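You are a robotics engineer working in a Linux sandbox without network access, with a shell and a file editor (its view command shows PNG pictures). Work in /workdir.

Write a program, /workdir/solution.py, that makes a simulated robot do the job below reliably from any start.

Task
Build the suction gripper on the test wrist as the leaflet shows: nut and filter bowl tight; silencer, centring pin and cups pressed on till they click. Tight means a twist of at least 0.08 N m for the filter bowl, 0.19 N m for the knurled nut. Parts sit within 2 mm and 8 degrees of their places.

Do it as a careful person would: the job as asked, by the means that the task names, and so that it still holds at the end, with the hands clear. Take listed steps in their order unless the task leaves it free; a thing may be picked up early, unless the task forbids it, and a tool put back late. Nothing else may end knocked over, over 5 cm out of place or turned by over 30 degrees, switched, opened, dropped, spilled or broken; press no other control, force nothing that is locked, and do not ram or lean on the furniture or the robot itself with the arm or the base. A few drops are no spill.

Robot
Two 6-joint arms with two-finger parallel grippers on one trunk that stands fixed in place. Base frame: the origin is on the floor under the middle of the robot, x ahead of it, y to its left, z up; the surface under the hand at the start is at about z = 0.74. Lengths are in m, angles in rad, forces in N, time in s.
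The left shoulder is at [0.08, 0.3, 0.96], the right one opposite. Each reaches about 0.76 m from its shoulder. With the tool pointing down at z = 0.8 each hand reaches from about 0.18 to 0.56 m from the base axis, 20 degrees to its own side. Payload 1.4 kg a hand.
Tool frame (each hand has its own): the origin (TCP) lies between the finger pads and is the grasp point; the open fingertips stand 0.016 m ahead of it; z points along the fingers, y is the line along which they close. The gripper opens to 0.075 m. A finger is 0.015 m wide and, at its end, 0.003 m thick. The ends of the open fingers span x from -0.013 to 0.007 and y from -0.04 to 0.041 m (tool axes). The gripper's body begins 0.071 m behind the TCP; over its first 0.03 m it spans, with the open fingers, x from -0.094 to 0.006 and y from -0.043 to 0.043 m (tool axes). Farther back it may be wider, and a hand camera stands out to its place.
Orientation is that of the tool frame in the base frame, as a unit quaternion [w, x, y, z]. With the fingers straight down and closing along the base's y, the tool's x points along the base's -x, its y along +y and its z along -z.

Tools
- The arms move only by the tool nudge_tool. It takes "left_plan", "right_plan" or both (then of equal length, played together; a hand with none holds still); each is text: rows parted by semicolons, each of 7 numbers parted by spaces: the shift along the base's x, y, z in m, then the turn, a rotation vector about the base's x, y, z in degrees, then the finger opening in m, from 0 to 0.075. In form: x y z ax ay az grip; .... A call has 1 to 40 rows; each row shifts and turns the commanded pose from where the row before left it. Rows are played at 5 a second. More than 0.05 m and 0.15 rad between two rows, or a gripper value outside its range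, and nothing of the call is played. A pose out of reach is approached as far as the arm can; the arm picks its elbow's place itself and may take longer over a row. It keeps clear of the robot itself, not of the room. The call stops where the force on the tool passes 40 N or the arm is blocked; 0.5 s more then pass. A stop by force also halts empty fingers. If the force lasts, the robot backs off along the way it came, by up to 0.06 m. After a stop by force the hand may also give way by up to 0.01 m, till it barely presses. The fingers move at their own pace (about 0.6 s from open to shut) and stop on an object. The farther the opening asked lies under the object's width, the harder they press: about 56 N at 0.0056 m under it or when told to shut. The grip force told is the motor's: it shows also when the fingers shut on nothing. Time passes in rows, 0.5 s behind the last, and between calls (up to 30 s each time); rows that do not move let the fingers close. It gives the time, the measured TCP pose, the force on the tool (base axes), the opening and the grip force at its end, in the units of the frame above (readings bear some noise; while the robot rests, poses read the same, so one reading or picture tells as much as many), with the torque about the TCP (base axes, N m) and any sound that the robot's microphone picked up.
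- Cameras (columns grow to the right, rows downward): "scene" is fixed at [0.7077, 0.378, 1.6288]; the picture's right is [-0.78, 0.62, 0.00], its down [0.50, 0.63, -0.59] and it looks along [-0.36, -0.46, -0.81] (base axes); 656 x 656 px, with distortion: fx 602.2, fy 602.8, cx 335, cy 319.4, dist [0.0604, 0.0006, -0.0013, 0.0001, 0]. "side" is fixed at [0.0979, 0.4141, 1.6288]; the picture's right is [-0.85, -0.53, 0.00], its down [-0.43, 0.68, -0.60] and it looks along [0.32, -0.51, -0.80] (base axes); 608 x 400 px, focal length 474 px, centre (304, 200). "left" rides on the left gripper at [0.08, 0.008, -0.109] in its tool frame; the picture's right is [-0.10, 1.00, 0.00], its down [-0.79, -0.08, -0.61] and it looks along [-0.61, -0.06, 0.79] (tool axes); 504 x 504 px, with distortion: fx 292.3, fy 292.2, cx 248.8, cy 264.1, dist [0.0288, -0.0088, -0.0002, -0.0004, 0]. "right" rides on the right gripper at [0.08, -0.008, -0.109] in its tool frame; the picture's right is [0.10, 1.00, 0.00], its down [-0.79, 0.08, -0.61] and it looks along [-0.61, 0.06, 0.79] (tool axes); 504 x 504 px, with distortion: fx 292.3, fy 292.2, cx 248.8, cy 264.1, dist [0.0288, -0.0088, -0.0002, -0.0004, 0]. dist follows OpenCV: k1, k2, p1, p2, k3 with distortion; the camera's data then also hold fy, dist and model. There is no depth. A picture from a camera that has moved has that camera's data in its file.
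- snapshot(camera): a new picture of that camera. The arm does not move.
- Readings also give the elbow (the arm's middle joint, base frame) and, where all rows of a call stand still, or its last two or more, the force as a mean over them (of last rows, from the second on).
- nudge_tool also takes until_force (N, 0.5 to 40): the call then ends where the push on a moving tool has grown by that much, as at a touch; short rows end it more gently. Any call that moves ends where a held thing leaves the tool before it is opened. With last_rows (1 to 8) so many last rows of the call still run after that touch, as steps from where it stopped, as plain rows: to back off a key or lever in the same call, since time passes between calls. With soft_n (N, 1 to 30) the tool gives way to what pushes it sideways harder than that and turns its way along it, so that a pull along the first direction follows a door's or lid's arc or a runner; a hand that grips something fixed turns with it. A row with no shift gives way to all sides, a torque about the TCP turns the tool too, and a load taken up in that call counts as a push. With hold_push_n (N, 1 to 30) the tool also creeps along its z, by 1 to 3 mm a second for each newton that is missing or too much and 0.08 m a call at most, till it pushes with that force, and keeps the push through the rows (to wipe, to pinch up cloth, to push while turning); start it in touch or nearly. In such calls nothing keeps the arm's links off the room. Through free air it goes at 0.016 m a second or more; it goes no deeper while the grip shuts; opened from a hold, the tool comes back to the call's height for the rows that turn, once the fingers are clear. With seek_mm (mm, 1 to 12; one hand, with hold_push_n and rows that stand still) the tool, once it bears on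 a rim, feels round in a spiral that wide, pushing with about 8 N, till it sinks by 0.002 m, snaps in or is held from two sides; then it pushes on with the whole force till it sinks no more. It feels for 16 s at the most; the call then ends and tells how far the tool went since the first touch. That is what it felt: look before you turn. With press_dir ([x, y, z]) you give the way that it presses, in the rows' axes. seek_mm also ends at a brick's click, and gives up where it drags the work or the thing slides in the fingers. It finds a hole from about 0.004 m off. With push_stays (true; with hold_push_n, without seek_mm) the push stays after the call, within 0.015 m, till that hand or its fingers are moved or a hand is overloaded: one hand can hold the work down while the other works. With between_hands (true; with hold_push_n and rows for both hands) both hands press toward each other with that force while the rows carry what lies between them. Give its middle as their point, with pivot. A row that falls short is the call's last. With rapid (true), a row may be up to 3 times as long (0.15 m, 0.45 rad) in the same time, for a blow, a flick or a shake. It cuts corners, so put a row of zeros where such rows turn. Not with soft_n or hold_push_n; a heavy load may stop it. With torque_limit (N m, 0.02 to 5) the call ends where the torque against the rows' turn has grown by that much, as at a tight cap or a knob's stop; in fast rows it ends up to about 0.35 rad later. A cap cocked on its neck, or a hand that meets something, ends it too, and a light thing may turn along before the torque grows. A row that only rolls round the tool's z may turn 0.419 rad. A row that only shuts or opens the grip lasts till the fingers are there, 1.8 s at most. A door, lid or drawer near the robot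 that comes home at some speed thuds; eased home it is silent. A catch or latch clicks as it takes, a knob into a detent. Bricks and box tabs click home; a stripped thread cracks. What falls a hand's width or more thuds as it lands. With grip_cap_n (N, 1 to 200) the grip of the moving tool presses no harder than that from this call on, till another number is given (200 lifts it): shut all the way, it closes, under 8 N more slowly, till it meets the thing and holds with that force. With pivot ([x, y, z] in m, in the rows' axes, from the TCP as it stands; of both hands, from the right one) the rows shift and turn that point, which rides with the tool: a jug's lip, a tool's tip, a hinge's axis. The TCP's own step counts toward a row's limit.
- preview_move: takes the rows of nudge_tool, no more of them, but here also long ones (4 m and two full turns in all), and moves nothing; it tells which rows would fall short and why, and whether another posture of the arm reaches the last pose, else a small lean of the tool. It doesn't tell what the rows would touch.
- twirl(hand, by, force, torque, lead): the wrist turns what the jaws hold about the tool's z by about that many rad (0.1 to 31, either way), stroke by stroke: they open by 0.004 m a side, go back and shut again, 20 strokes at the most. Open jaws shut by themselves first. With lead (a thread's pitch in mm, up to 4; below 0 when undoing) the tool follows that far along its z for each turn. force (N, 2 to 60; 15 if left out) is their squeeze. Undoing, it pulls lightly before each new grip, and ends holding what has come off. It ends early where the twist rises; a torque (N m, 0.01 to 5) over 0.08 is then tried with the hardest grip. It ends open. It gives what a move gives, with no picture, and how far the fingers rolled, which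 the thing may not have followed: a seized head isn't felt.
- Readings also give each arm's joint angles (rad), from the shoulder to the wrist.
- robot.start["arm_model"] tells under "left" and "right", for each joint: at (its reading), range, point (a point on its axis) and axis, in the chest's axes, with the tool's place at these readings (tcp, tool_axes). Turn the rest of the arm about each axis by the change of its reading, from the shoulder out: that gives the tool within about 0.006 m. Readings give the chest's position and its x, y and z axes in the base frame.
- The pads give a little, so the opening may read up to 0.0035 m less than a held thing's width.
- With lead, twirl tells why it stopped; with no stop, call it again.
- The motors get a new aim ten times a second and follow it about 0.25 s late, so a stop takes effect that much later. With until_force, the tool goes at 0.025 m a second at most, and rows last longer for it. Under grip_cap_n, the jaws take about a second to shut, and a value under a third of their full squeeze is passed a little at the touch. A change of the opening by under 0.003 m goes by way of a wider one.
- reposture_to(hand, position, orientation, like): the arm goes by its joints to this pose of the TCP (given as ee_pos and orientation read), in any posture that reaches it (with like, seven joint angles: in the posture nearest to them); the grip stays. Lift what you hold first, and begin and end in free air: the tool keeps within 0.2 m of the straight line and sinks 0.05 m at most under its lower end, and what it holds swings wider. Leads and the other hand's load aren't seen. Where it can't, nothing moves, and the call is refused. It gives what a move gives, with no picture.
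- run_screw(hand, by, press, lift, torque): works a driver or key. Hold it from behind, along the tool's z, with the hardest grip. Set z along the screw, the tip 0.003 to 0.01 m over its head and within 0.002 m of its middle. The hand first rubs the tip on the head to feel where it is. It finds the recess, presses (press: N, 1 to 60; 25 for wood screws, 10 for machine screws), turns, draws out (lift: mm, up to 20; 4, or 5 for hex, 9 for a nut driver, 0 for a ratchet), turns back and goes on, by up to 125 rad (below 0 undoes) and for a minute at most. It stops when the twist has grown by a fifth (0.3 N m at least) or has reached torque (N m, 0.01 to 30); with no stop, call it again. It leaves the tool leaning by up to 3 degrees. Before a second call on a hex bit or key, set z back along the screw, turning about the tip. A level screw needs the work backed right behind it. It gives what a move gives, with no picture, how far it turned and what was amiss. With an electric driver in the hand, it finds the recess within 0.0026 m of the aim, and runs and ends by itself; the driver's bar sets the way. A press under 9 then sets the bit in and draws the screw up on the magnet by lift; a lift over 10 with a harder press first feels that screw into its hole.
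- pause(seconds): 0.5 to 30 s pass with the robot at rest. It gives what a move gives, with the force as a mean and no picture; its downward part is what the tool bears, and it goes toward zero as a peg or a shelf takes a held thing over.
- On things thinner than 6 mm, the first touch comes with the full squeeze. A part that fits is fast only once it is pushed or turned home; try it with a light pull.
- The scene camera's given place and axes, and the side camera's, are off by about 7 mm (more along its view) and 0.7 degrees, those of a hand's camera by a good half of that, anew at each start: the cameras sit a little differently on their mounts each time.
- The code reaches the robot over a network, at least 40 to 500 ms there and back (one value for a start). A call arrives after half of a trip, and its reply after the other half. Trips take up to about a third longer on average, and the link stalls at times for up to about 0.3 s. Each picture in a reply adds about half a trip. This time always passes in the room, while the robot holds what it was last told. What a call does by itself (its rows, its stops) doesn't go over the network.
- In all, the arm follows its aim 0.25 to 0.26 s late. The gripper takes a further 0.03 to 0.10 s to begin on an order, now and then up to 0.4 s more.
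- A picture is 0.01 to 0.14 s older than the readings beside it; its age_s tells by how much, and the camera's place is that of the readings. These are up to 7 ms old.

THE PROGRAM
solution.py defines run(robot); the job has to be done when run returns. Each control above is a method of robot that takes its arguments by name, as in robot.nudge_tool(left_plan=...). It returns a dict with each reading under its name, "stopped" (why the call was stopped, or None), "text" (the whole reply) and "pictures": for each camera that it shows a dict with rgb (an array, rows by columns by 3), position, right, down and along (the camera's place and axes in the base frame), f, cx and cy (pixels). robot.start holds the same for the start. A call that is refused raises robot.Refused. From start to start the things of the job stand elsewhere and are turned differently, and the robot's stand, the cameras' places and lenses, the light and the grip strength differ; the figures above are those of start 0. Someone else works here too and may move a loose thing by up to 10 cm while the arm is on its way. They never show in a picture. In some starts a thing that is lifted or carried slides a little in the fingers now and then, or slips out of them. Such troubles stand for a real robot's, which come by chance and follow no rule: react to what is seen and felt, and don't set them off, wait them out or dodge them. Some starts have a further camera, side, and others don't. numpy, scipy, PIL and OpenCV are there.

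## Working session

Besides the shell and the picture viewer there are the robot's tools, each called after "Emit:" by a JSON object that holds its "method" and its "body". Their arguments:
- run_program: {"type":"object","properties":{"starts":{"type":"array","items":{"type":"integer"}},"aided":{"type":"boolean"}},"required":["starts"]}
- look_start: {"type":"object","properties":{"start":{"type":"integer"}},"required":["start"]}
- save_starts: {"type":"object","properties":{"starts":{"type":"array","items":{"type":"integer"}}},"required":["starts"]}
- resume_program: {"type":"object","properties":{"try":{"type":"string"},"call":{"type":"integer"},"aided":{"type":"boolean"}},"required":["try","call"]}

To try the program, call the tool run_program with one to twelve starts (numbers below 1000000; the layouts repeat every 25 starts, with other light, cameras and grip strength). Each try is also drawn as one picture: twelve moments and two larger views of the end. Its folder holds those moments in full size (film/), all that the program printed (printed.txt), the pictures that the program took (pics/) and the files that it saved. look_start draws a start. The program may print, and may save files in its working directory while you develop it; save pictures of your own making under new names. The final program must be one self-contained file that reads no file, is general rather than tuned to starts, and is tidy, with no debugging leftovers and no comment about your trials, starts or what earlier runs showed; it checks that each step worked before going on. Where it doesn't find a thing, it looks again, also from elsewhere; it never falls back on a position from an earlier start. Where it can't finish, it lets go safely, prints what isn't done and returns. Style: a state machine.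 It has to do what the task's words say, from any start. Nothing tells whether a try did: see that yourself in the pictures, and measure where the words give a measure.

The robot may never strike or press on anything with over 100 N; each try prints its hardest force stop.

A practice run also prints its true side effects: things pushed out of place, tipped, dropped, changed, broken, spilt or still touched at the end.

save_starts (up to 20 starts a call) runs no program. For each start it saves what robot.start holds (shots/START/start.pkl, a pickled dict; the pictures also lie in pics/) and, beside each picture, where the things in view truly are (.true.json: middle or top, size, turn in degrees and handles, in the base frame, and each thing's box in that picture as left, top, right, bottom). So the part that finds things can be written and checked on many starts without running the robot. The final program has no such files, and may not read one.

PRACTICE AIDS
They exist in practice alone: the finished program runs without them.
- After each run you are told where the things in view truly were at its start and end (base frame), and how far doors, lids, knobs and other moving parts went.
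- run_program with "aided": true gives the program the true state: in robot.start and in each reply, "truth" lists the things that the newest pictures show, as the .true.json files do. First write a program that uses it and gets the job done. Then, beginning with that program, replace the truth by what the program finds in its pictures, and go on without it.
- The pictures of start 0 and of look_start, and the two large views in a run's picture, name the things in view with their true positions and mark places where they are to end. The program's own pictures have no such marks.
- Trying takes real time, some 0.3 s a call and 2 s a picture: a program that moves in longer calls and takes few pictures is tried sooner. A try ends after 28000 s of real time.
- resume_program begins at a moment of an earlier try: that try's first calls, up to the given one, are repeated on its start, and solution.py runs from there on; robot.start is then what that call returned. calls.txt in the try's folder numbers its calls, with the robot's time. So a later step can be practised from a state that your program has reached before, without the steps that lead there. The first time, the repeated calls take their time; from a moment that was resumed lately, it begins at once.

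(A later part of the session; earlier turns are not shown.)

```bash
cd /workdir && cat src/25_parts.py src/70_plan.py
```

```text
# ---------------------------------------------------------------- the parts, the fixtures and the hand

MAT = 1.2
SQUARE = np.array([(1, 1), (-1, 1), (-1, -1), (1, -1)])
STEM_PLACES = 25.46 * SQUARE
COUPLING_PINS = [(-20, 0), (14, 0)]
EJECTOR_PINS = [(0, -12), (0, 12)]
FILTER_PLACE, NOZZLE_PLACE, DOWEL_PLACE = (-56, 0), (56, 0), (0, -20)


def wrist_shape(foot):
    plate = SQUARE * (55, 49.85)
    shape = Shape().outline(plate, 7.6).outline(plate, foot, 0.5).prism(plate, 0, 7.6)
    for corner in SQUARE * (47, 41.9):
        shape.turned([(3.9, 7.6, 0), (3.9, 10.9)], corner)
    shape.turned([(33, 7.6), (33, 14.6, 0), (35.1, 14.6), (35.1, 22.8), (35.1, 46.3), (31.4, 46.3, 0), (31.4, 55)])
    shape.turned([(3.93, 55), (3.93, 112.4), (3.93, 142.4, 0), (3.1, 145.2)])
    return shape.turned([(2.83, 55), (2.83, 62.7)], DOWEL_PLACE)


def rack_shape(foot):
    shape = Shape().outline(SQUARE * (100, 17), 15).prism(SQUARE * (100, 17), 0, 16)
    shape.outline(SQUARE * (113, 18), 3, 0.5).prism(SQUARE * (115, 18), 0, 7)
    for k in range(-2, 3):
        shape.ring(5.2, 15, (40 * k, 0), 2)
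    return shape


def coupling_shape(foot):
    shape = Shape().turned([(27.8, foot), (27.8, 12)]).ring(4, 12).ring(3, 12, DOWEL_PLACE)
    for place in COUPLING_PINS:
        shape.turned([(3, 12), (3, 19)], place)
    return shape


def ejector_shape(foot):
    outline = rounded_box(72, 18, 7.9)
    shape = Shape().outline(outline, 22).outline(outline, foot, 0.5).prism(outline, 0, 22)
    shape.ring(3.9, 22).ring(5.9, 22, NOZZLE_PLACE)
    for place in COUPLING_PINS:
        shape.ring(2.95, 22, place)
    for place in EJECTOR_PINS:
        shape.turned([(2.5, 22), (2.5, 29)], place)
    return shape.turned([(11, 22), (11, 27.5), (2.75, 27.5), (2.75, 43.8)], FILTER_PLACE)


def cross_shape(foot, height, bore):
    arc = np.linspace(-np.pi / 4, 3 * np.pi / 4, 11)
    arm = np.vstack([(21.1, 6.96), np.c_[np.cos(arc), np.sin(arc)] * 10 + STEM_PLACES[0], (6.96, 21.1)])
    arms = [arm @ rotation(UP * k * np.pi / 2)[:2, :2].T for k in range(4)]
    shape = Shape().outline(np.vstack(arms), height).outline(np.vstack(arms), foot, 0.5).ring(4, height)
    shape.prism(np.vstack([arm[[0, -1]] for arm in arms]), 0, height)
    for arm, place in zip(arms, STEM_PLACES):
        shape.prism(arm[[0, 1, 3, 5, 7, 9, 11, 12]], 0, height).ring(bore, height, place)
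    return shape


def manifold_shape(foot):
    return cross_shape(foot, 12, 4.9).ring(2.5, 12, EJECTOR_PINS[0]).ring(2.5, 12, EJECTOR_PINS[1])


def round_shape(profile, bore=None):
    def build(foot):
        shape = Shape().turned([(profile[0][0], foot)] + profile)
        return shape.ring(*bore) if bore else shape
    return build


class Kind:
    """A sort of thing: its model, a point of telling colour, where the pads take it (width, heights), after what turn
    it looks the same, after what turn it can be gripped again and the poses in which it may rest."""

    def __init__(self, name, build, colour, mark, width=0, heights=(), period=0.0, count=1, square=0.0, weight=0.0):
        self.name, self.period, self.count, self.square, self.weight = name, period, count, square, weight
        self.standing, self.shape = build(MAT).done(), build(0).done()
        self.colour, self.mark = colour, np.array(mark) * MM
        self.width, self.heights = width * MM, np.array(heights) * MM
        self.rests = [np.eye(4)] if period else [np.eye(4), lying(self.shape)]


def lying(shape):
    """The pose in which a round part lies on its side."""
    profile = np.c_[np.linalg.norm(shape.corners[:, :2], axis=1), shape.corners[:, 2]]
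    sides = ConvexHull(np.vstack([profile, profile * (-1, 1)])).equations
    out, up, depth = sides[np.argmax((sides[:, 0] > 0.5) * (sides @ (0, shape.middle[2], 1) + 1))]
    return frame(-UP * depth, rotation((0, np.arctan2(out, -up), 0)))


WRIST = Kind("test wrist", wrist_shape, "steel", (0, 0, 55), period=2 * np.pi)
RACK = Kind("rack", rack_shape, "steel", (0, 0, 15), period=np.pi)
COUPLING = Kind("coupling", coupling_shape, "red", (0, 10, 12), 56, [2.5], 2 * np.pi, weight=1.0)
EJECTOR = Kind("ejector body", ejector_shape, "brass", (-56, 0, 27.5), 36, [6], 2 * np.pi, square=np.pi, weight=3.3)
MANIFOLD = Kind("manifold", manifold_shape, "black", (0, 0, 12), 42.2, [4], np.pi, square=np.pi / 2, weight=1.0)
KEEPER = Kind("keeper plate", lambda foot: cross_shape(foot, 8, 6), "brass", (0, 0, 8), 42.2, [1.8], np.pi / 2,
              square=np.pi / 2, weight=1.0)
ELEMENT = Kind("filter element", round_shape([(7.5, 20)], (2.9, 20)), "white", (0, 0, 9), 15, [6])
CARTRIDGE = Kind("nozzle cartridge", round_shape([(5.4, 25, 0), (5.7, 25), (5.7, 29.4)]), "green", (0, 0, 27.5), 11.4, [19])
BOWL = Kind("filter bowl", round_shape([(14.3, 32.7)]), "clear", (0, 0, 16), 28.6, [14])
SILENCER = Kind("silencer", round_shape([(9.65, 27.9)]), "black", (0, 0, 14), 19.3, [11])
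STEM = Kind("cup stem", round_shape([(4.6, 10.5, 0), (7.8, 10.5, 0.5), (7.8, 13.6), (5.95, 13.6, 0), (5.95, 35),
                                     (3.46, 35, 0), (3.46, 44.3)]), "steel", (0, 0, 22), 12, [21], count=4)
NUT = Kind("knurled nut", round_shape([(8.5, 10.8, 0), (12, 10.8), (12, 22)], (4, 22)), "brass", (0, 0, 11), 24, [10])
PIN = Kind("centring pin", round_shape([(7.4, 12.2), (3, 12.2, 0), (3, 20.4, 0), (0.9, 24)]), "white", (0, 0, 9), 14.8, [2.5])
CUP = Kind("suction cup", round_shape([(8, 9.1, 0), (13, 12.4), (9.7, 16, 0), (13.85, 22.4)]), "blue", (0, 0, 14), 27, [8],
           count=4)
FIXTURES, FACING = [WRIST, RACK], -np.pi / 2
PARTS = [COUPLING, EJECTOR, ELEMENT, CARTRIDGE, BOWL, SILENCER, MANIFOLD, STEM, KEEPER, NUT, CUP, PIN]

FINGER_Z = np.array([16, 12, 7, 1, -6, -14, -24, -36, -48, -60])
FINGER_FAR = np.array([-4.4, -8.2, -12.7, -17.9, -22.3, -27.5, -33.8, -41.7, -50, -58])
FINGER_NEAR = np.interp(FINGER_Z, [0, 16], [8.3, 6.1])
FINGER_THICK = np.array([2.6, 3, 3.3, 3.6, 4.7, 6.2, 10.5, 15.5, 20.5, 27])


@functools.lru_cache(64)
def hand_shape(opening, camera=True):
    """The gripper in the tool frame, for an opening in mm."""
    shape = Shape()
    far, near = np.c_[FINGER_FAR, 0 * FINGER_Z, FINGER_Z], np.c_[FINGER_NEAR, FINGER_THICK, FINGER_Z]
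    corners = np.stack([far, far + near * (0, 1, 0), near, near * (1, 0, 1)], 1)
    for side in (-1, 1):
        outline = (np.vstack([far[7::-1], near[0] * (1, 0, 1), near[:9]]) + (0, opening / 2, 0)) * (1, side, 1)
        for a, b in zip(outline, outline[1:]):
            shape.line(a, b, pitch=1.5)
        for rows in ([0, 3, 5], [5, 9]):
            shape.lump((corners[rows].reshape(-1, 3) + (0, opening / 2, 0)) * (1, side, 1))
    shape.prism(SQUARE * (12, 54) + (-4, 0), -75, -59).prism(SQUARE * (51, 44) + (-44, 0), -190, -70)
    if camera:
        shape.prism(SQUARE * (21, 20) + (86, 0), -138, -100).prism(SQUARE * (35, 12) + (35, 0), -130, -104)
    return shape.done()
# ---------------------------------------------------------------- planning grasps and ways

DOWNWARD = np.diag([-1.0, 1.0, -1.0])
PAD = np.array([-1.0, 0.0, 10.0]) * MM
FINGER_GAP = 7 * MM
RELEASE_GAP = 3 * MM
HOVER = 0.04
SIGHT = unit(np.array([-0.3, 0.0, 1.0]))
RELAY_COST, FAR_FROM_DONE = 0.3, 8.0


def grasp_frame(kind, yaw, tilt, height):
    """The tool in a part's frame. With the part upright, the lowest corner of the fingers is at height."""
    axes = rotation(UP * yaw) @ rotation((0, -tilt, 0)) @ DOWNWARD
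    tips = np.c_[[FINGER_FAR[0], FINGER_NEAR[0]], [0, 0], [FINGER_Z[0]] * 2] * MM - PAD
    return frame(UP * (height - (tips @ axes.T)[:, 2].min()) - axes @ PAD, axes)


class Obstacles:
    """What the hand and its load must keep clear of, as things stand now. Things not yet seen may be unseen high."""

    def __init__(self, world, wrist, without=(), unseen=0.0):
        self.table = world.table.pose[2, 3] + unseen
        self.bodies = [(body.shape, body.pose) for body in world.things()
                       if body not in without and not isinstance(body.parent, Hand)]
        self.middles = np.array([apply(pose, shape.middle) for shape, pose in self.bodies]).reshape(-1, 3)
        self.sizes = np.array([shape.size for shape, _ in self.bodies])
        self.tops = [apply(pose, shape.corners)[:, 2].max() for shape, pose in self.bodies]
        self.wrist = wrist.pose[:3, 3] if wrist else None

    def room(self, points):
        """Distance of points from the leaflet behind the wrist and from the station beside it."""
        if self.wrist is None:
            return 1.0
        x, y, z = (points - self.wrist).T
        leaflet = np.max([0.866 * (0.17 - x) + 0.5 * z, np.abs(y - 0.015) - 0.22, z - 0.27], axis=0)
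        return np.minimum(leaflet, np.maximum(0.45 - y, z - 0.08)).min()

    def gap(self, shape, pose, enough=0.02, floor=0.0):
        """Distance of the shape at this pose from the nearest obstacle. For fingertips the table is lower by floor."""
        corners = apply(pose, shape.corners)
        lowest = corners[:, 2].min()
        gap = min(enough, (corners[:, 2] + floor * (shape.corners[:, 2] > -0.02)).min() - self.table, self.room(corners))
        back = inverse(pose)
        near = shape.distance(apply(back, self.middles)) - self.sizes if self.bodies else []
        for (other, place), top, distance in zip(self.bodies, self.tops, near):
            if distance < gap and lowest - top < gap:
                gap = min(gap, shape.distance(apply(back @ place, other.skin)).min(),
                          other.distance(apply(inverse(place), corners)).min())
        return gap


def way_gap(arm, obstacles, first, last, opening):
    """The least distance from obstacles along a straight joint move; it may be as near as at either end."""
    ends = arm.chain.pose(np.array([first, last]))
    count = int(np.linalg.norm(base_step(*ends) * (1, 1, 1, 0.13, 0.13, 0.13)) / 0.014) + 3
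    path = np.linspace(first, last, count)
    gaps = np.minimum(arm.chain.trunk_gap(path) + 0.012, 0.03)
    for k, pose in enumerate(arm.hand.poses_at(path)):
        gaps[k] = obstacles.gap(hand_shape(round(opening / MM)), pose, gaps[k])
        if arm.load:
            gaps[k] = obstacles.gap(arm.load.kind.shape, pose @ arm.load.local, gaps[k])
    return gaps


def find_way(arm, obstacles, goal, opening):
    """Joint stations that lead to the goal clear of everything, by as short a detour as will do."""
    def detours(joints):
        pose = arm.chain.pose(joints)
        inward = unit((arm.chain.root - pose[:3, 3]) * (1, 1, 0))
        found = [(0.0, joints)]
        for lift, pull in itertools.product((0.03, 0.06, 0.1, 0.14, 0.19, 0.24), (0, 0.025, 0.06, 0.12, 0.2)):
            station, room = arm.chain.solve(shifted(pose, UP * lift + inward * pull))
            if room > JOINT_ROOM:
                found.append((lift + 0.7 * pull, station))
        return found

    @functools.lru_cache(None)
    def shortfall(first, last):
        gaps = way_gap(arm, obstacles, np.array(first), np.array(last), opening)
        wanted = np.full(len(gaps), 0.022)
        ramp = 0.002 * np.arange(len(gaps)) - 0.002
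        if first == here:
            wanted = np.minimum(wanted, gaps[0] + ramp)
        if last == there:
            wanted = np.minimum(wanted, gaps[-1] + ramp[::-1])
        return max(0.0, (wanted - gaps).max())

    here, there = tuple(arm.joints), tuple(goal)
    pairs = sorted(itertools.product(detours(arm.joints), detours(goal)), key=lambda pair: pair[0][0] + pair[1][0])
    best = (np.inf, None)
    for (_, first), (_, second) in pairs:
        stations = list(dict.fromkeys([here, tuple(first), tuple(second), there]))
        legs = list(zip(stations, stations[1:]))
        worst = 0.0
        for leg in legs[:1] + legs[:0:-1]:
            if worst < best[0]:
                worst = max(worst, shortfall(*leg))
        if worst < best[0]:
            best = (worst, [np.array(station) for station in stations[1:]])
        if worst == 0:
            break
    return best


def reach_cost(arm, poses, rise):
    """What it costs the arm to take each tool pose and to rise from it; infinite where it can't."""
    poses = np.asarray(poses)
    joints, room = arm.hand.solve(poses)
    raised = poses.copy()
    raised[..., 2, 3] += rise
    room = np.minimum(room, arm.hand.solve(raised)[1])
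    cost = 0.25 * joints[..., 5] ** 2 + 0.5 * (joints[..., 4] - np.pi / 2) ** 2 + 0.04 / np.maximum(room, 0.01)
    cost = cost + 3 * np.maximum(np.abs(joints[..., 0]) - 0.9, 0)
    return np.where(room > JOINT_ROOM + 0.02, cost, np.inf)


def best_view(arms, obstacles, point, distance, turn=0.0):
    """The arm and tool pose for a look at the point, past the fingers, from about turn off the arm's own side."""
    choices = []
    for arm in arms:
        bearing = np.arctan2(*(point - arm.chain.root)[1::-1])
        turns, tilts = (grid.ravel() * DEG for grid in np.meshgrid(np.arange(-90, 91, 15), np.arange(-10, 41, 5)))
        poses = np.tile(np.eye(4), (len(turns), 1, 1))
        poses[:, :3, :3] = turn_about(2, bearing + turns) @ turn_about(1, -tilts) @ DOWNWARD
        poses[:, :3, 3] = point - poses[:, :3, :3] @ (arm.mount[:3, 3] + distance * SIGHT)
        costs = reach_cost(arm, poses, 0.0) + ((tilts - 0.25) / 0.3) ** 2 + 3 * (turns - turn) ** 2
        choices += [(cost, arm, pose) for cost, pose in zip(costs, poses) if cost < np.inf]
    for _, arm, pose in sorted(choices, key=lambda choice: choice[0]):
        if obstacles.gap(hand_shape(round(arm.opening / MM)), pose, 0.03) > 0.02:
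            return arm, pose
    return None, None


@functools.lru_cache(None)
def grasps_of(kind):
    """Candidate grasps of a part, as tool poses in its frame, and their costs."""
    yaws = np.arange(0, 2 * np.pi - 0.1, kind.square or 15 * DEG)
    choices = list(itertools.product(yaws, range(0, 46, 5), enumerate(kind.heights)))
    return (np.array([grasp_frame(kind, yaw, tilt * DEG, height) for yaw, tilt, (_, height) in choices]),
            np.array([((tilt - 12) / 22) ** 2 + 0.3 * rank for _, tilt, (rank, _) in choices]))


def alike(kind, pose):
    """The poses that look the same as this one."""
    return np.array([pose @ frame(yaw=yaw) for yaw in np.arange(0, 2 * np.pi - 0.1, kind.period or 15 * DEG)])


def cramp(obstacles, kind, pose, gap, floor=0.012):
    """A cost for how near the hand, opened round a part, comes to other things; infinite if too near."""
    clear = obstacles.gap(hand_shape(round((kind.width + 2 * gap) / MM)), pose, 0.01, floor)
    return (0.01 - clear) * 150 if clear > 0.001 else np.inf


class Move:
    """One carry of a part: by which arm, with what grasp and to what pose."""

    def __init__(self, cost=np.inf, arm=None, grasp=None, goal=None):
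        self.cost, self.arm, self.grasp, self.goal = cost, arm, grasp, goal


def best_move(arms, obstacles, kind, start, goals, rise, extras=0.0, limit=np.inf):
    """The cheapest way to carry a part from start to one of the goals, each of which costs extras more."""
    grasps, costs = grasps_of(kind)
    totals = np.array([(costs + reach_cost(arm, start @ grasps, HOVER))[:, None] + extras
                       + reach_cost(arm, goals[None] @ grasps[:, None], rise) for arm in arms])
    taking = functools.lru_cache(None)(lambda g: cramp(obstacles, kind, start @ grasps[g], FINGER_GAP))
    best, checks = Move(limit), 0
    for index in np.argsort(totals, axis=None):
        a, g, k = np.unravel_index(index, totals.shape)
        if totals[a, g, k] >= best.cost or checks > 250:
            break
        cost = totals[a, g, k] + taking(g)
        if cost < best.cost:
            cost, checks = cost + cramp(obstacles, kind, goals[k] @ grasps[g], RELEASE_GAP), checks + 1
        if cost < best.cost:
            best = Move(cost, arms[a], grasps[g], goals[k])
    return best


def free_spots(obstacles, kind):
    """Places on the table with room for the part, and a cost for how crowded each is."""
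    x, y = np.meshgrid(np.arange(-0.21, 0.03, 0.02), np.arange(-0.32, 0.33, 0.02))
    spots = np.c_[x.ravel(), y.ravel(), 0 * x.ravel()] + np.r_[obstacles.wrist[:2], obstacles.table]
    clear = np.min([shape.distance(apply(inverse(pose), spots + UP * 0.005)) for shape, pose in obstacles.bodies], 0)
    clear -= kind.shape.radius
    return spots[clear > 0.012], 25 * np.maximum(0.045 - clear[clear > 0.012], 0)


def best_relay(arms, obstacles, kind, start, goals, rise, limit):
    """The cheapest way to set the part down elsewhere, counting in the move from there to one of the goals."""
    grasps, costs = grasps_of(kind)
    spots, crowding = free_spots(obstacles, kind)
    yaws = np.arange(0, kind.period - 0.1, 15 * DEG) if kind.period else [0.0]
    stops = np.array([frame(spot, yaw=yaw) for spot in spots for yaw in yaws])
    onward = np.full(len(stops), FAR_FROM_DONE)
    for arm in arms:
        placing = costs[:, None] + reach_cost(arm, goals[None] @ grasps[:, None], rise)
        for g, k in enumerate(placing.argmin(1)):
            if placing[g, k] < FAR_FROM_DONE:
                cost = placing[g, k] + cramp(obstacles, kind, goals[k] @ grasps[g], RELEASE_GAP)
                onward = np.minimum(onward, cost + reach_cost(arm, stops @ grasps[g], HOVER))
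    extras = onward + np.repeat(crowding, len(yaws)) + RELAY_COST
    keep = np.argsort(extras)[:500]
    keep = keep[onward[keep] < FAR_FROM_DONE]
    turns = alike(kind, np.eye(4))[::1 if kind.period else 2]
    stops, extras = (stops[keep, None] @ turns).reshape(-1, 4, 4), np.repeat(extras[keep], len(turns))
    return best_move(arms, obstacles, kind, start, stops, HOVER, extras, limit) if len(stops) else Move(limit)
```

```bash
cd /workdir && cat dev/e5.py dev/trace.py dev/aid.py dev/e6.py dev/dbench.py; cat build.py
```

```text
def screw(b,seat):
    s=Screwing(b,seat); arm=s.arm; log('stroke',arm.side,s.sweep/DEG,np.degrees(np.arccos(-s.grasp[2,2]))); s.approach(); arm.heard=''
    for k in range(30):
        s.take_hold(0)
        ok=s.turn(s.sweep,7*DEG,3 if k<1 else 1,torque_limit=.25)
        s.release()
        if not ok and s.left<1.5*MM: break
    for sq in (200,200):
        s.take_hold(s.sweep/2-.3,sq)
        for k in range(4): s.turn(s.angle+(.06,.06,.1,.2)[k],.02)
        s.release()
    b.look(arm,s.part); s.leave(); print('screwed',k,round(s.left/MM,1),end='; ')
def do_seat(b,seat):
    w=b.world; aided_add(b,REC.truth)
    P=[p for p in w.things() if p.kind is seat.kind and not p.seat]
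    if not P or seat.base and not seat.base.part: return log('no part')
    part=min(P,key=lambda p:np.linalg.norm(p.pose[:3,3]-b.wrist.pose[:3,3])); rise=seat.gates[0]-seat.height+.016
    for k in range(3):
        goals=alike(seat.kind,b.place_of(seat)[1])
        ob=b.obstacles(part); m=best_move(b.arms,ob,seat.kind,part.pose,goals,rise)
        r=best_relay(b.arms,ob,seat.kind,part.pose,goals,rise,m.cost) if m.cost>2 else Move(); mv=r if r.arm else m
        log('=====',seat.kind.name,'relay' if r.arm else '',mv.cost,mv.arm and (mv.arm.side,round(np.degrees(np.arccos(-mv.grasp[2,2])))))
        if not mv.arm: return
        arm=mv.arm; b.alone(arm); b.take(arm,part,mv.grasp); log('inhand',mmdeg(step_between(inverse(mv.grasp),part.local)).round(1))
        if not r.arm: break
        b.set_down(arm,mv.goal)
    ins=Insertion(b,arm,seat,mv.goal); arm.heard=''
    try: ins.run()
    except Trouble as e: log('TROUBLE',e)
    ins.sink(); ins.push(3)
    if seat.clicks:
        for f in (5,8,12,16,20,25):
            ins.push(f)
            if arm.heard: break
    b.let_go(arm,b.wrist); ok=b.look(arm,part,SLID); off=ins.offset; log('RESULT',seat.kind.name,ok,mmdeg(off).round(1))
    print(seat.kind.name[:4],mmdeg(off)[2].round(1),end='; ')
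    seat.part=part; part.seat=seat
    part.put(b.place_of(seat)[0],seat.local@frame(UP*((off[2]-seat.height)*seat.clicks+(seat.loose-seat.height)*(seat.torque>0)),yaw=ins.yaw),SEATED)
def run(robot):
    b=resumed()
    if b and not hasattr(b.seats[0],'loose'):
        old=b.seats; new=leaflet(); new=new[:6] if len(old)==6 else new[:2]+new[6:]; b.seats=new
        for o,n in zip(old,new):
            n.done=o.done
            if o.part:
                n.part=o.part; o.part.seat=n; c,pl=b.place_of(n); o.part.put(c,n.local@frame(UP*(n.loose-n.height),yaw=yaw_of(inverse(pl)@o.part.pose)),SEATED)
    if not b:
        b=Bench(robot); n,wy=layout(robot); aided_world(b,wy); b.seats=leaflet()
        for arm in b.arms: b.look(arm)
        b.seats=b.seats[:6] if n in (21,17) else b.seats[:2]+b.seats[6:]
    for seat in b.seats:
        if not seat.part: checkpoint(b); do_seat(b,seat)
        if seat.torque and seat.part and not seat.done: checkpoint(b); screw(b,seat)
        seat.done=True
import pickle as _pk, os as _os
def _state(arm):
    r=arm.reply; s=arm.side
    return 'lag %s F %s T %s op %.1f/%d %s %s'%(((arm.aim-arm.joints)*1000).round().astype(int).tolist(),r[s+'_force'],r[s+'_wrist_torque'],r[s+'_opening']*1000,r[s+'_finger_force'],r['stopped'] or '',[l for l in r['text'].split('\n') if 'hear' in l] or '')
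def _truth(part):
    T=[t for t in (REC.truth or []) if t['name']==part.kind.name]
    if not T: return ''
    c=apply(part.pose,part.kind.shape.middle*(0,0,1)); t=min(T,key=lambda t:np.linalg.norm(t['centre']-c))
    return 'true %s %s yaw %s tilt %s err %s'%(t['centre'],t['foot_top_z'],t['yaw'],t['tilt'],((c-t['centre'])*1000).round(1))
_look=Cell.look
def _looking(self,arm,part=None,*a,**k):
    r=_look(self,arm,part,*a,**k); seen=self.seen
    log('  look',report({part:seen[part]}) if part else '',report({b:v for b,v in seen.items() if b.kind is WRIST}),'%d/%d'%(sum(v is True for v in seen.values()),sum(v is not None for v in seen.values())),_truth(part) if part else '')
    overlay(self,arm,self.last_picture,''); return r
Cell.look=_looking
_play=Arm.play
def _playing(self,aims,*a,**k):
    import sys; f=sys._getframe
    try: return _play(self,aims,*a,**k)
    finally: log('   ',f(1).f_code.co_name,f(2).f_code.co_name,len(aims),_state(self))
Arm.play=_playing
Screwing.note=lambda s,what:log('*',s.part.kind.name,what,'left %.1f angle %d'%(s.left/MM,s.angle/DEG),s.arm.reply[s.arm.side+'_wrist_torque'],(s.arm.aim-s.arm.joints).round(3)*1000,s.arm.heard)
Insertion.note=lambda s,what:log('*',s.part.kind.name,what,mmdeg(s.offset).round(1),s.arm.reply[s.arm.side+'_force'],s.arm.heard)
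class _P(_pk.Pickler):
    def persistent_id(s,o):
        if o is REC: return 'REC'
        if isinstance(o,type) and globals().get(o.__name__) is o and o.__name__!='Rotation': return o.__name__
        if isinstance(o,Kind): return [k for k,v in globals().items() if v is o][0]
        if isinstance(o,Picture): return '_NONE'
_NONE=None
class _U(_pk.Unpickler):
    def persistent_load(s,k): return globals()[k]
def checkpoint(obj): _P(open('cp_%03d.pkl'%REC.n,'wb')).dump(obj); log('checkpoint')
def resumed():
    if 'arm_model' in REC.start and REC.start['time']==0: return None
    path=min(open('/workdir/resume.txt'),key=lambda l:abs(float(l.split()[0])-REC.start['time'])).split()[1]; REC.n=int(path[-8:].split('_')[-1][:-4]); return _U(open('/workdir/'+path,'rb')).load()
WR={(0.359, -0.104): (0, -0.103), (0.312, -0.195): (1, -0.303), (0.478, -0.052): (2, -0.203), (0.609, 0.022): (3, -0.103), (0.307, 0.311): (4, 0.085), (0.364, -0.048): (5, -0.103), (0.36, -0.117): (6, -0.103), (0.38, -0.118): (7, -0.052), (0.295, 0.145): (8, -0.203), (0.279, -0.218): (9, -0.39), (0.417, -0.012): (10, -0.303), (0.594, 0.154): (11, -0.103), (0.6, 0.058): (12, -0.003), (0.334, -0.071): (13, -0.003), (0.347, -0.044): (14, -0.066), (0.318, 0.017): (15, -0.003), (0.333, 0.235): (16, 0.097), (0.315, 0.222): (17, -0.003), (0.273, -0.106): (18, 0.055), (0.31, -0.098): (19, -0.303), (0.564, 0.282): (20, -0.003), (0.35, -0.099): (21, -0.203), (0.346, 0.051): (22, -0.003), (0.307, 0.019): (23, -0.003), (0.478, -0.022): (24, -0.315)}
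def layout(robot): return WR[tuple([t for t in robot.start['truth'] if t['name']=='coupling'][0]['centre'][:2])]
def aided_add(cell,truth):
    w=cell.world; kinds={k.name:k for k in PARTS}
    for t in truth:
        k=kinds[t['name']]; mine=[b for b in w.things() if b.kind is k]
        if t['tilt']<20 and len(mine)<k.count and t['centre'][2]<.77 and all(np.hypot(*(b.pose[:2,3]-t['centre'][:2]))>.03 for b in mine):
            Body(w,k,w.table,frame(t['centre'][:2]+[0],yaw=t['yaw']*DEG),spread((1,1,.2),(.15,.15,1)))
def aided_world(cell,wy):
    w=cell.world
    cell.wrist=Body(w,WRIST,w.table,frame((.493,wy,0),yaw=-np.pi/2),spread((8,3,.2),(.1,.1,.5)))
    Body(w,RACK,w.table,frame((.493+.0245,wy-.212,0),yaw=-np.pi/2),spread((8,4,.3),(.1,.1,.5)))
    aided_add(cell,cell.robot.start['truth'])
def mmdeg(v): return np.r_[v[:3]/MM,v[3:]/DEG]
def report(seen): return ' '.join('%s:%s%.2f/%d/%d'%(b.kind.name.split()[-1][:4],'+' if ok else '-',b.fit.support,b.fit.count,b.fit.surprise) for b,ok in seen.items() if ok is not None)
def overlay(cell,arm,pic,name,k=2):
    im=cv2.resize(pic.rgb[...,::-1],None,fx=k,fy=k,interpolation=cv2.INTER_CUBIC)
    for b in cell.world.things():
        pose=inverse(arm.camera.pose)@b.pose
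        if not pic.shows(apply(pose,b.shape.corners)).any(): continue
        P,T,W=visible_edges(pic,pose,[(b.shape,np.eye(4))],cell.screens(arm,b))
        for u in pic.project(apply(pose,P[W>0])): cv2.circle(im,tuple(np.round(((u+.5)*k-.5)*8).astype(int)),4,(0,255,0),-1,cv2.LINE_AA,3)
    cv2.imwrite('o_%03d.jpg'%REC.n,im[::-1,::-1])
def run(robot):
    b=Bench(robot); n,wy=layout(robot)
    for y in (-.2,.1):
        arm=b.go_to_view(np.array([.5,y,TABLE]),.4); log('high',y,arm and arm.side); arm.picture()
    aided_world(b,wy); b.unseen=.05; b.look(arm)
    for k,dy in enumerate((.29,.11,-.07,-.25)):
        for x in (.6,.45,.3)[::1-2*(k%2)]:
            arm=b.go_to_view(np.array([x,wy+dy,TABLE]),.27); log('view',x,dy,arm and (arm.side,np.degrees(np.arccos(-arm.hand.pose[2,2])).round(),arm.hand.pose[:3,3]))
            if arm: aided_add(b,REC.truth); b.look(arm)
exec(open('/workdir/core.py').read()); exec(open('/workdir/dev/aid.py').read()); exec(open('/workdir/dev/replay.py').read())
for run in sys.argv[1:]:
    R=Replay(run); T=pickle.load(open('v/survey_%s.pkl'%run.split('start')[-1],'rb'))['T']; b=Cell(R); t0=time.time(); ev=[]
    if any(t['tilt']>20 for t in T): b.toppled.add(STEM)
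    def tag(x):
        c=apply(x.pose,x.kind.shape.middle*(0,0,1)); t=min(T,key=lambda t:np.linalg.norm(t['centre']-c)); d=np.linalg.norm(t['centre']-c)
        if x.kind in FIXTURES: return 'ok0'
        dy=abs(wrap(yaw_of(x.pose)-t['yaw']*DEG,x.kind.period))/DEG if x.kind.period else abs(lean_of(x.pose)/DEG-t['tilt'])
        if t['name']==x.kind.name and d<.016 and dy<8: return 'ok%d'%(d*1000)
        return '%s%s@%s(%.2f %.2f|%d)'%(x.kind.name.split()[-1],'_'*int(lean_of(x.pose)>.3),t['name'].split()[-1] if d<.03 else '',*c[:2],dy)
    for name,k,r in R.calls[1:]:
        R.n+=1
        if name=='nudge_tool':
            for a in b.arms: a.read(r)
            continue
        R.n-=1; arm=b.arms[k['camera']=='right']; before={x:tag(x) for x in b.world.things()}; h=len(b.hints)
        w=b.wrist; b.look(arm,search=True)
        if not w: ev.append('W%d'%R.n if b.wrist else '')
        ev+=['%d+%s%.2f'%(R.n,tag(x),x.merit) for x in b.world.things() if (x not in before or x.hits==0 and b.seen.get(x) is False) and not tag(x).startswith('ok') and (x.kind is not CUP or '@(' not in tag(x))]
        ev+=['%d-(%.2f %.2f)'%(R.n,*p[:2]) for p in b.hints[h:]]
    th=b.world.things(); tags=[tag(x) for x in th]
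    print(run[9:],'%ds'%(time.time()-t0),b.wrist.pose[:2,3],(inverse(b.wrist.pose)@b.bodies(RACK)[0].pose)[:2,3],'counts',{k.name.split()[-1]:n for k in FIXTURES+PARTS if (n:=sum(x.kind is k for x in th))!=k.count},'unconf',sum(x.hits==0 for x in th),'maxerr',max(int(t[2:]) for t in tags if t[:2]=='ok'),[t for t in tags if t[:2]!='ok' and 'cup@(' not in t],'EV',*ev,flush=True)
import glob,sys
files=sorted(glob.glob('/workdir/src/[0-9]*.py'))
if len(sys.argv)>1 and sys.argv[1]=='final': src='\n'.join(open(f).read() for f in files)
else: src='\n'.join(open(f).read() for f in files+sys.argv[1:]+['/workdir/dev/rec.py'])
open('/workdir/solution.py','w').write(src)
```

```bash
cd /workdir && cat src/30_picture.py src/35_search.py; cat dev/rec.py dev/replay.py dev/dview.py
```

```text
# ---------------------------------------------------------------- pictures and model fitting

def disc(radius):
    return cv2.getStructuringElement(cv2.MORPH_ELLIPSE, (2 * radius + 1,) * 2)


class Picture:
    """One camera picture. Points are given in the camera's frame: right, down, along."""

    def __init__(self, data):
        self.rgb = np.asarray(data["rgb"])
        self.pose = frame(data["position"], Rotation.from_matrix(
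            np.array([data["right"], data["down"], data["along"]], float).T).as_matrix())
        self.focal = np.float32([data["f"], data.get("fy", data["f"])])
        self.centre = np.float32([data["cx"], data["cy"]]) - PIXEL_ORIGIN
        self.dist = np.float32(data.get("dist", np.zeros(5)))
        self.extent = np.array(self.rgb.shape[1::-1])
        light = np.log(self.rgb.astype(np.float32) + 25)
        self.tones = cv2.GaussianBlur(cv2.transform(light, 2 * np.eye(3) - 1 / 3), (0, 0), 0.6)

    def edges(self):
        """How much each pixel looks like an edge, times the cosine and sine of twice its normal's angle."""
        gx, gy = (cv2.Sobel(self.tones, cv2.CV_32F, *order, scale=1 / 8) for order in ((1, 0), (0, 1)))
        xx, xy, yy = (cv2.transform(product, np.ones((1, 3))) for product in (gx * gx, gx * gy, gy * gy))
        return np.dstack([xx - yy, 2 * xy]) / (xx + yy + FAINT_EDGE ** 2)[..., None]

    def edge_maps(self):
        """For each of eight directions, how much each pixel looks like an edge with that normal."""
        return [cv2.GaussianBlur(np.maximum(cv2.transform(self.edges, np.array([[np.cos(a), np.sin(a)]])), -0.3), (0, 0), 0.8)
                for a in np.arange(8) * np.pi / 4]

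    def project(self, points):
        depth = np.maximum(points[..., 2], 1e-3)
        x, y = points[..., 0] / depth, points[..., 1] / depth
        k1, k2, p1, p2, k3 = self.dist
        r2 = np.minimum(x * x + y * y, 3)
        gain = 1 + r2 * (k1 + r2 * (k2 + r2 * k3)) + 2 * p1 * y + 2 * p2 * x
        return np.stack([(x * gain + p2 * r2) * self.focal[0] + self.centre[0],
                         (y * gain + p1 * r2) * self.focal[1] + self.centre[1]], -1)

    def rays(self, pixels):
        matrix = np.array([[self.focal[0], 0, self.centre[0]], [0, self.focal[1], self.centre[1]], [0, 0, 1]])
        flat = cv2.undistortPoints(np.array(pixels, float).reshape(-1, 1, 2), matrix, self.dist).reshape(-1, 2)
        return unit(np.c_[flat, np.ones(len(flat))])

    def shows(self, points, border=3):
        pixels = self.project(points)
        return (points[..., 2] > 0.02) & (pixels > border).all(-1) & (pixels < self.extent - 1 - border).all(-1)

    def silhouette(self, bodies, grow=0):
        """The pixels that bodies (shape, pose in the camera) cover."""
        mask = np.zeros(self.rgb.shape[:2], np.uint8)
        for shape, pose in bodies:
            for points in (apply(pose, piece) for piece in shape.pieces):
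                if points[:, 2].min() > 0.005:
                    cv2.fillConvexPoly(mask, cv2.convexHull(np.int32(self.project(points) * 8)), 1, shift=3)
        return cv2.dilate(mask, disc(grow)) > 0

    def sample(self, pixels, image=None):
        pixels = pixels.astype(np.float32)
        return cv2.remap(self.tones if image is None else image, pixels[..., 0], pixels[..., 1],
                         cv2.INTER_CUBIC, borderMode=cv2.BORDER_REPLICATE)

    def contrast(self, pixels, normals, offsets):
        """How fast the colour changes across each edge point, at evenly spaced offsets along its normal."""
        pitch = offsets[1] - offsets[0]
        offsets = np.r_[offsets[0] - pitch, offsets, offsets[-1] + pitch]
        line = pixels[:, None] + offsets[None, :, None] * normals[:, None]
        along = normals[:, None, ::-1] * (1, -1)
        tones = sum(self.sample(line + k * along) for k in (-1, 0, 1)) / 3
        return np.linalg.norm(tones[:, 2:] - tones[:, :-2], axis=2) / (2 * pitch)


def may_hide(shape, place, other, pose):
    """Whether the balls round two bodies in a camera's frame overlap in its picture."""
    middles = np.array([apply(place, shape.middle), apply(pose, other.middle)])
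    sizes = np.arcsin(np.minimum((np.array([shape.size, other.size]) + 0.01) / np.linalg.norm(middles, axis=1), 1))
    return sizes.max() > 1.5 or np.dot(*unit(middles)) > np.cos(sizes.sum())


def visible_edges(picture, pose, bodies, screens=()):
    """Edge points of bodies (shape, pose in the model) that show with the model at pose in the camera.

    screens are further bodies (shape, pose in the camera) that may stand in the way.
    """
    eye = inverse(pose)[:3, 3]
    rows = []
    for shape, place in bodies:
        points, tangents, weights = shape.outline_from(apply(inverse(place), eye))
        rows.append(np.c_[apply(place, points), tangents @ place[:3, :3].T, weights])
    rows = np.vstack(rows)
    keep = (rows[:, 6] > 0) & picture.shows(apply(pose, rows[:, :3]))
    covers = [(shape, place, -0.15 * MM) for shape, place in bodies]
    covers += [(shape, inverse(pose) @ place, 0.8 * MM) for shape, place in screens]
    for shape, place, margin in covers:
        back = inverse(place)
        keep[keep] = ~shape.hides(apply(back, eye), apply(back, rows[keep, :3]), margin)
    return rows[:, :3], rows[:, 3:6], rows[:, 6] * keep


def edge_pixels(picture, pose, points, tangents):
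    pixels = picture.project(apply(pose, points))
    along = unit(picture.project(apply(pose, points + 0.1 * MM * tangents)) - pixels)
    return pixels, along[:, ::-1] * (1, -1)


def nearest_edges(picture, pixels, normals, width):
    """Offset of the likeliest colour edge near each pixel, and how far it can be trusted (0 to 1)."""
    offsets = np.arange(-np.ceil(2.5 * width + 1), np.ceil(2.5 * width + 1) + 0.1, 0.5)
    contrast = picture.contrast(pixels, normals, offsets)
    inner = contrast[:, 1:-1]
    peak = (inner >= contrast[:, :-2]) & (inner > contrast[:, 2:])
    strength = inner ** 2 / (inner ** 2 + FAINT_EDGE ** 2)
    score = peak * strength * inner ** 0.3 * np.exp(-0.5 * (offsets[1:-1] / (1.3 * width)) ** 2)
    best, row = score.argmax(1), np.arange(len(pixels))
    before, here, after = (contrast[row, best + k] for k in range(3))
    fraction = np.clip((before - after) / np.minimum(2 * (before - 2 * here + after), -1e-9), -0.5, 0.5)
    return offsets[best + 1] + 0.5 * fraction, (peak * strength)[row, best]


def shift_scores(picture, pixels, normals, weights, reach):
    """How well the edge points fit the picture for each whole shift of up to reach pixels."""
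    scores = np.zeros((2 * reach + 1, 2 * reach + 1), np.float32)
    bins = np.round(np.arctan2(normals[:, 1], normals[:, 0]) * 8 / np.pi).astype(int) % 8
    for (u, v), k, weight in zip(np.round(pixels).astype(int) - reach, bins, weights):
        patch = picture.edge_maps[k][max(v, 0):v + 2 * reach + 1, max(u, 0):u + 2 * reach + 1]
        scores[max(-v, 0):, max(-u, 0):][:patch.shape[0], :patch.shape[1]] += np.float32(weight) * patch
    return scores / max(weights.sum(), 1e-9)


def pixel_rates(picture, pose, points):
    """How the pixels of the model's points move with a small step of the model: (n, 2, 6)."""
    seen = apply(pose, points)
    pixels = picture.project(seen)
    rates = np.stack([picture.project(seen + 1e-5 * axis) - pixels for axis in pose[:3, :3].T], -1) / 1e-5
    return np.concatenate([rates, np.cross(points[:, None], rates)], -1)


class Fit:
    """A model's pose in a camera, refined on the picture's edges from a guess of known covariance.

    support is the share of its edges that the picture bears out, weakest that share in the worst direction.
    """

    def __init__(self, picture, bodies, guess, covariance, screens=(), start=None, widths=(2.5, 1.5, 1.0, 0.7)):
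        prior = np.linalg.inv(covariance)
        self.pose = guess if start is None else start
        self.info, self.covariance = np.zeros((6, 6)), covariance
        self.support, self.weakest, self.count = 0.0, 0.0, 0.0
        screens = [(shape, place) for shape, place in screens if may_hide(shape, place, bodies[0][0], self.pose)]
        for width in widths:
            points, tangents, weights = visible_edges(picture, self.pose, bodies, screens)
            points, tangents, weights = (a[weights > 0] for a in (points, tangents, weights))
            if len(points) < 8:
                break
            pixels, normals = edge_pixels(picture, self.pose, points, tangents)
            offsets, trust = nearest_edges(picture, pixels, normals, width)
            rates = np.einsum("ni,nij->nj", normals, pixel_rates(picture, self.pose, points))
            pull = step_between(self.pose, guess)
            step = np.zeros(6)
            for _ in range(5):
                agree = 1 / (1 + ((offsets - rates @ step) / (0.7 * width)) ** 2) ** 1.5
                weight = weights * trust * agree / max(EDGE_NOISE, width) ** 2
                self.info = rates.T @ (weight[:, None] * rates)
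                step = np.linalg.solve(self.info + prior, rates.T @ (weight * offsets) + prior @ pull)
            self.pose = nudged(self.pose, step)
            self.covariance = np.linalg.inv(self.info + prior)
            self.count = weights.sum()
            self.support = (weights * trust * agree).sum() / self.count
            met, asked = (normals.T * weights * trust * agree) @ normals, (normals.T * weights) @ normals + np.eye(2)
            self.weakest = np.linalg.eigvals(np.linalg.solve(asked, met)).real.min()
        miss = step_between(self.pose, guess)
        self.surprise = miss @ prior @ miss


def likely_starts(picture, bodies, guess, covariance, screens=(), most=2):
    """Poses near the guess at which the model's edges best meet the picture's: a grid over the steps that change the
    model's look, and for each of them all the shifts of the whole."""
    points, tangents, weights = visible_edges(picture, guess, bodies, screens)
    keep = np.flatnonzero(weights > 0)
    if len(keep) < 8:
        return [guess]
    keep = keep[::len(keep) // 200 + 1]
    pixels, normals = edge_pixels(picture, guess, points[keep], tangents[keep])
    rates, weights = pixel_rates(picture, guess, points[keep]), weights[keep]
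    rate = np.average(rates, axis=0, weights=weights)
    blur = rate @ covariance @ rate.T + 0.5 * np.eye(2)
    gain = covariance @ rate.T @ np.linalg.inv(blur)
    rest = np.linalg.cholesky(covariance - gain @ rate @ covariance)
    _, warps, ways = np.linalg.svd(np.einsum("ni,nij->nj", normals, rates) @ rest / np.sqrt(len(keep)), False)
    grids = [np.linspace(-2.4, 2.4, 2 * count + 1) * (count > 0) for count in np.minimum(warps[:3] * 1.2, 3).astype(int)]
    reach = int(np.clip(3.5 * np.sqrt(blur.diagonal().max()), 4, 70))
    shifts = np.stack(np.meshgrid(*[np.arange(-reach, reach + 1)] * 2), -1)
    far = np.einsum("...i,ij,...j", shifts, np.linalg.inv(blur), shifts).astype(np.float32)
    steps, scores = [], []
    for amounts in sorted(itertools.product(*grids), key=np.linalg.norm)[:45]:
        steps.append(rest @ ways[:3].T @ amounts)
        scores.append(shift_scores(picture, pixels + rates @ steps[-1], normals, weights, reach)
                      - 0.005 * (far + float(np.dot(amounts, amounts))))
    best, scores = np.argmax(scores, axis=0), np.max(scores, axis=0)
    peaks = np.flatnonzero(scores == cv2.dilate(scores, np.ones((5, 5))))
    peaks = peaks[np.argsort(-scores.flat[peaks])[:most]]
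    return [nudged(guess, steps[best.flat[k]] + gain @ shifts.reshape(-1, 2)[k]) for k in peaks]


def find(picture, bodies, guess, covariance, screens=(), most=2, widths=(2.0, 1.3, 1.0, 0.8)):
    fits = [Fit(picture, bodies, guess, covariance, screens, start, widths)
            for start in likely_starts(picture, bodies, guess, covariance, screens, most)]
    return max(fits, key=lambda fit: fit.support - 0.002 * fit.surprise)
# ---------------------------------------------------------------- searching a picture

def colours(picture, mat):
    """Masks of the parts' colours, judged against the colour of the mat."""
    light = cv2.GaussianBlur(np.log(picture.rgb.astype(np.float32) + 12), (0, 0), 1.0)
    light -= np.median(light[::2, ::2][mat | (mat.sum() < 200)], axis=0)
    red, green, blue = np.moveaxis(light, 2, 0)
    bright, warm, greenish = (red + green + blue) / 3, red - blue, green - (red + blue) / 2
    plain = (warm > -0.25) & (warm < 0.5) & (np.abs(greenish) < 0.12)
    return {"red": (warm > 0.4) & (greenish < 0.04), "brass": (warm > 0.4) & (greenish > 0.1 * warm),
            "green": (warm > -0.25) & (warm < 0.45) & (greenish > 0.14), "blue": warm < -0.28,
            "black": plain & (bright < -0.4), "white": plain & (warm > 0.08) & (bright > -0.25),
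            "clear": plain & (bright > -0.3), "steel": plain, "mat": plain & (warm < 0.07) & (bright > -0.6)}


class Template:
    """The edges to look for when a thing rests in some way, about the point that has its telling colour."""

    def __init__(self, kind, rest):
        self.kind, self.rest, self.mark = kind, rest, apply(rest, kind.mark)
        self.upright = abs(rest[2, 2]) > 0.99
        self.shape = kind.standing if rest[2, 2] > 0.99 else kind.shape
        self.round = self.upright and not kind.period
        eye = apply(inverse(rest), self.mark + ((-0.17, 0, 0.23) if self.round else UP))
        points, tangents, weights = self.shape.outline_from(eye)
        keep = np.flatnonzero((weights > 0.5) & ~self.shape.hides(eye, points, -0.15 * MM))
        self.edges = np.float32([apply(rest, points[keep]) - self.mark, tangents[keep] @ rest[:3, :3].T])
        self.few = self.edges[:, np.linspace(0, len(keep) - 1, 48 if self.upright else 32).astype(int)]
        reach = np.linalg.norm(self.edges[0, :, :2], axis=1).max()
        self.coarse = int(reach > 0.035)
        self.turns = np.arange(0, kind.period or 2 * np.pi, (6 if self.coarse else 4) * MM / reach)
        if kind is WRIST:
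            self.turns = FACING + np.arange(-8, 9, 4) * DEG


@functools.lru_cache(None)
def templates_of(kind):
    return [Template(kind, rest) for rest in kind.rests]


class Search:
    """Looks for things on a region of the table, up to some distance, where the known ones leave a picture free.

    view is the table's pose in the camera, and doubt its covariance.
    """

    def __init__(self, picture, view, doubt, screens, region, distance):
        self.picture, self.view, self.doubt, self.screens = picture, view, doubt, screens
        self.region, self.distance, self.eye = region, distance, inverse(view)[:3, 3]
        self.free = ~picture.silhouette(screens, 2)
        bare = self.free | picture.silhouette([body for body in screens if body[0] in (WRIST.standing, RACK.standing)], 2)
        edges = picture.edges * bare[..., None]
        self.edges = [cv2.GaussianBlur(edges, (0, 0), blur) for blur in (0.8, 2.0)]
        near = cv2.GaussianBlur(np.dstack([edges, np.hypot(edges[..., 0], edges[..., 1])])[::2, ::2], (0, 0), 3.5)
        self.busy = near[..., 2] - np.hypot(near[..., 0], near[..., 1]) > 0.012
        pixels = np.stack(np.meshgrid(*map(np.arange, picture.extent)), -1)[::2, ::2]
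        self.rays = (picture.rays(pixels) @ view[:3, :3]).reshape(*pixels.shape[:2], 3)
        self.colours = colours(picture, self.free[::2, ::2] & self.spots(0.0)[1])
        self.busy &= cv2.blur(np.float32(self.colours["mat"] | ~self.free)[::2, ::2], (35, 35)) > 0.2

    def spots(self, height):
        """Where every other pixel's ray comes down to the height, and whether that is to be searched."""
        lengths = (height - self.eye[2]) / np.minimum(self.rays[..., 2], -1e-3)
        spots = self.eye + self.rays * lengths[..., None]
        return spots, self.region(spots[..., 0], spots[..., 1]) & (lengths < self.distance)

    def scores(self, edges, origins, axes, coarse=0):
        """How well edge points and their tangents meet the picture, for each of many poses in the camera."""
        points, tangents = edges[:, None] @ np.float32(axes).reshape(-1, 3, 3).swapaxes(1, 2)
        points = np.float32(origins).reshape(-1, 1, 3) + points
        x, y = (tangents[..., k] * points[..., 2] - tangents[..., 2] * points[..., k] for k in (0, 1))
        seen = cv2.remap(self.edges[coarse], self.picture.project(points), None, cv2.INTER_LINEAR)
        return np.maximum((seen[..., 0] * (y * y - x * x) - seen[..., 1] * 2 * x * y) / (x * x + y * y + 1e-12), -0.2).mean(1)

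    def propose(self, template):
        """The likeliest poses on the table."""
        spots, inside = self.spots(template.mark[2])
        seeds = inside & (self.colours[template.kind.colour] & self.free)[::2, ::2] & (self.busy | bool(template.coarse))
        if template.coarse:
            seeds[1::2], seeds[:, 1::2] = False, False
        elif not template.upright:
            seeds &= np.indices(seeds.shape).sum(0) % 2 == 0
        spots, found = spots[seeds][::seeds.sum() // 20000 + 1], []
        if not len(spots):
            return found
        yaws = np.array([np.arctan2(*(spots - self.eye).T[1::-1])] if template.round else template.turns[:, None])
        scores = np.array([self.scores(template.few, apply(self.view, spots), self.view[:3, :3] @ turn_about(2, yaw),
                                       template.coarse) for yaw in yaws])
        yaws, scores = np.broadcast_to(yaws, scores.shape)[scores.argmax(0), np.arange(len(spots))], scores.max(0)
        while len(found) <= template.kind.count and scores.max() > 0.21 - 0.06 * template.coarse:
            k = scores.argmax()
            found.append(frame(spots[k], yaw=yaws[k]) @ frame(-template.mark) @ template.rest)
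            scores[np.linalg.norm(spots - spots[k], axis=1) < 0.012 + 0.02 * template.coarse] = 0
        return found

    def best_turn(self, template, pose):
        """The pose in the camera turned about its own axis to where its holes and pins fit best."""
        turns = np.arange(0, template.kind.period, 2 * DEG)
        edges = template.edges + np.float32([template.mark, (0, 0, 0)])[:, None]
        scores = self.scores(edges, pose[:3, 3], pose[:3, :3] @ turn_about(2, turns))
        return pose @ frame(yaw=turns[scores.argmax()])

    def on_mat(self, cover):
        """How much of what lies round a patch of the picture is mat."""
        ring = (cv2.dilate(np.uint8(cover), disc(10)) > cv2.dilate(np.uint8(cover), disc(3))) & self.free
        return (self.colours["mat"] & ring).sum() / max(ring.sum(), 1)


class Find:
    """A proposal, fitted to the picture. Its merit tells how well it explains that."""

    def __init__(self, search, template, pose):
        self.kind, picture, model = template.kind, search.picture, [(template.shape, np.eye(4))]
        middle, guess = template.shape.middle * UP, search.view @ pose
        errors = about(middle, in_own_axes(pose, spread((12, 12, 2), (1, 1, 6) if template.upright else (11, 11, 7))))
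        errors += adjoint(inverse(pose)) @ search.doubt @ adjoint(inverse(pose)).T
        widths = (4, 3, 2, 1.3, 0.9) if template.coarse else (2.5, 1.6, 1.2, 0.9)
        fit = Fit(picture, model, guess, errors, search.screens, widths=widths)
        if self.kind in (COUPLING, MANIFOLD):
            fit = Fit(picture, model, search.best_turn(template, fit.pose), errors, search.screens, widths=(1.3, 0.9))
        eye = inverse(fit.pose)[:3, 3]
        points, _, weights = template.shape.outline_from(eye)
        shown = fit.count / weights[~template.shape.hides(eye, points, -0.15 * MM)].sum()
        self.cover = picture.silhouette([(template.shape, fit.pose)])
        self.merit = (fit.support + fit.weakest) / 2 * min(1, shown + 0.15) * (search.on_mat(self.cover) > 0.25)
        fitted = inverse(search.view) @ fit.pose
        axes = rotation(UP * yaw_of(fitted @ inverse(pose))) @ pose[:3, :3] if template.upright else fitted[:3, :3]
        ray = apply(fitted, middle) - search.eye
        self.fitted = fit.pose
        self.pose = frame(search.eye + ray * (apply(pose, middle) - search.eye)[2] / ray[2] - axes @ middle, axes)

import pickle as _pk, time as _tm
np.set_printoptions(precision=2,suppress=True,linewidth=200)
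class Recorder:
    def __init__(s,robot):
        s._r=robot; s.start=robot.start; s.Refused=robot.Refused; s.n=0; s.time=robot.start['time']; s.truth=robot.start.get('truth')
        s._f=open('rec.pkl','wb'); _pk.dump(('start',{},robot.start),s._f)
    def __getattr__(s,name):
        def call(**k):
            r=getattr(s._r,name)(**k); s.n+=1; s.time=r.get('time',s.time); s.truth=r.get('truth',s.truth)
            _pk.dump((name,k,r),s._f); s._f.flush(); return r
        return call
_run=run
def run(robot):
    global REC,LOG
    REC=robot if type(robot).__name__=='Replay' else Recorder(robot); LOG=open('log.txt','w'); t=_tm.process_time()
    try: _run(REC)
    except Exception:
        import traceback; traceback.print_exc(file=LOG); print('CRASH',traceback.format_exc()[-200:])
    finally: print('calls',REC.n,'sim',REC.time,'cpu',round(_tm.process_time()-t)); LOG.close()
def log(*a):
    print(REC.n,REC.time,*a,file=LOG,flush=True)
import pickle,sys,os
def load(path):
    f=open(path+'/rec.pkl','rb'); out=[]
    try:
        while 1: out.append(pickle.load(f))
    except Exception: return out
class End(BaseException): pass
class Replay:
    replay=True
    class Refused(Exception): pass
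    def __init__(s,path,upto=10**9):
        s.calls=load(path); s.start=s.calls[0][2]; s.n=0; s.time=0; s.truth=s.start.get('truth'); s.upto=upto
    def __getattr__(s,name):
        def call(**k):
            if s.n+1>=min(len(s.calls),s.upto+1): raise End('end')
            if s.calls[s.n+1][0]!=name: raise End(f'diverged at {s.n+1}')
            s.n+=1; r=s.calls[s.n][2]; s.time=r.get('time',s.time); s.truth=r.get('truth',s.truth); return r
        return call
exec(open('/workdir/core.py').read()); exec(open('/workdir/dev/aid.py').read()); exec(open('/workdir/dev/replay.py').read()); sys.path.insert(0,'/workdir')
from util import *
ims=[]; _F=Find.__init__
def _f(s,se,t,p):
    _F(s,se,t,p)
    if t.kind is WRIST: print("  W",p[:2,3],round(s.merit,2),round(se.on_mat(s.cover),2))
Find.__init__=_f
for spec in sys.argv[1:]:
    s,ns=spec.split(':'); ns=list(map(int,ns.split(','))); R=Replay('runs/020_start'+s); b=Cell(R)
    for name,k,r in R.calls[1:]:
        R.n+=1
        if name=='nudge_tool':
            for a in b.arms: a.read(r)
            continue
        R.n-=1; arm=b.arms[k['camera']=='right']; b.look(arm,search=True)
        if R.n in ns:
            im=cv2.resize(b.picture.rgb[...,::-1],None,fx=1.,fy=1.)
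            for x in b.world.things(): draw(b.picture,inverse(arm.camera.pose)@x.pose,[(x.shape,np.eye(4))],b.screens(arm,x),im,1)
            ims.append(im[::-1,::-1][100:].copy()); print(spec,R.n,report(b.seen),b.wrist and yaw_of(b.wrist.pose)/DEG,(arm.hand.errors[0]/DEG).round(1))
        if R.n>=max(ns): break
montage(ims,3,'v/a.png')
```

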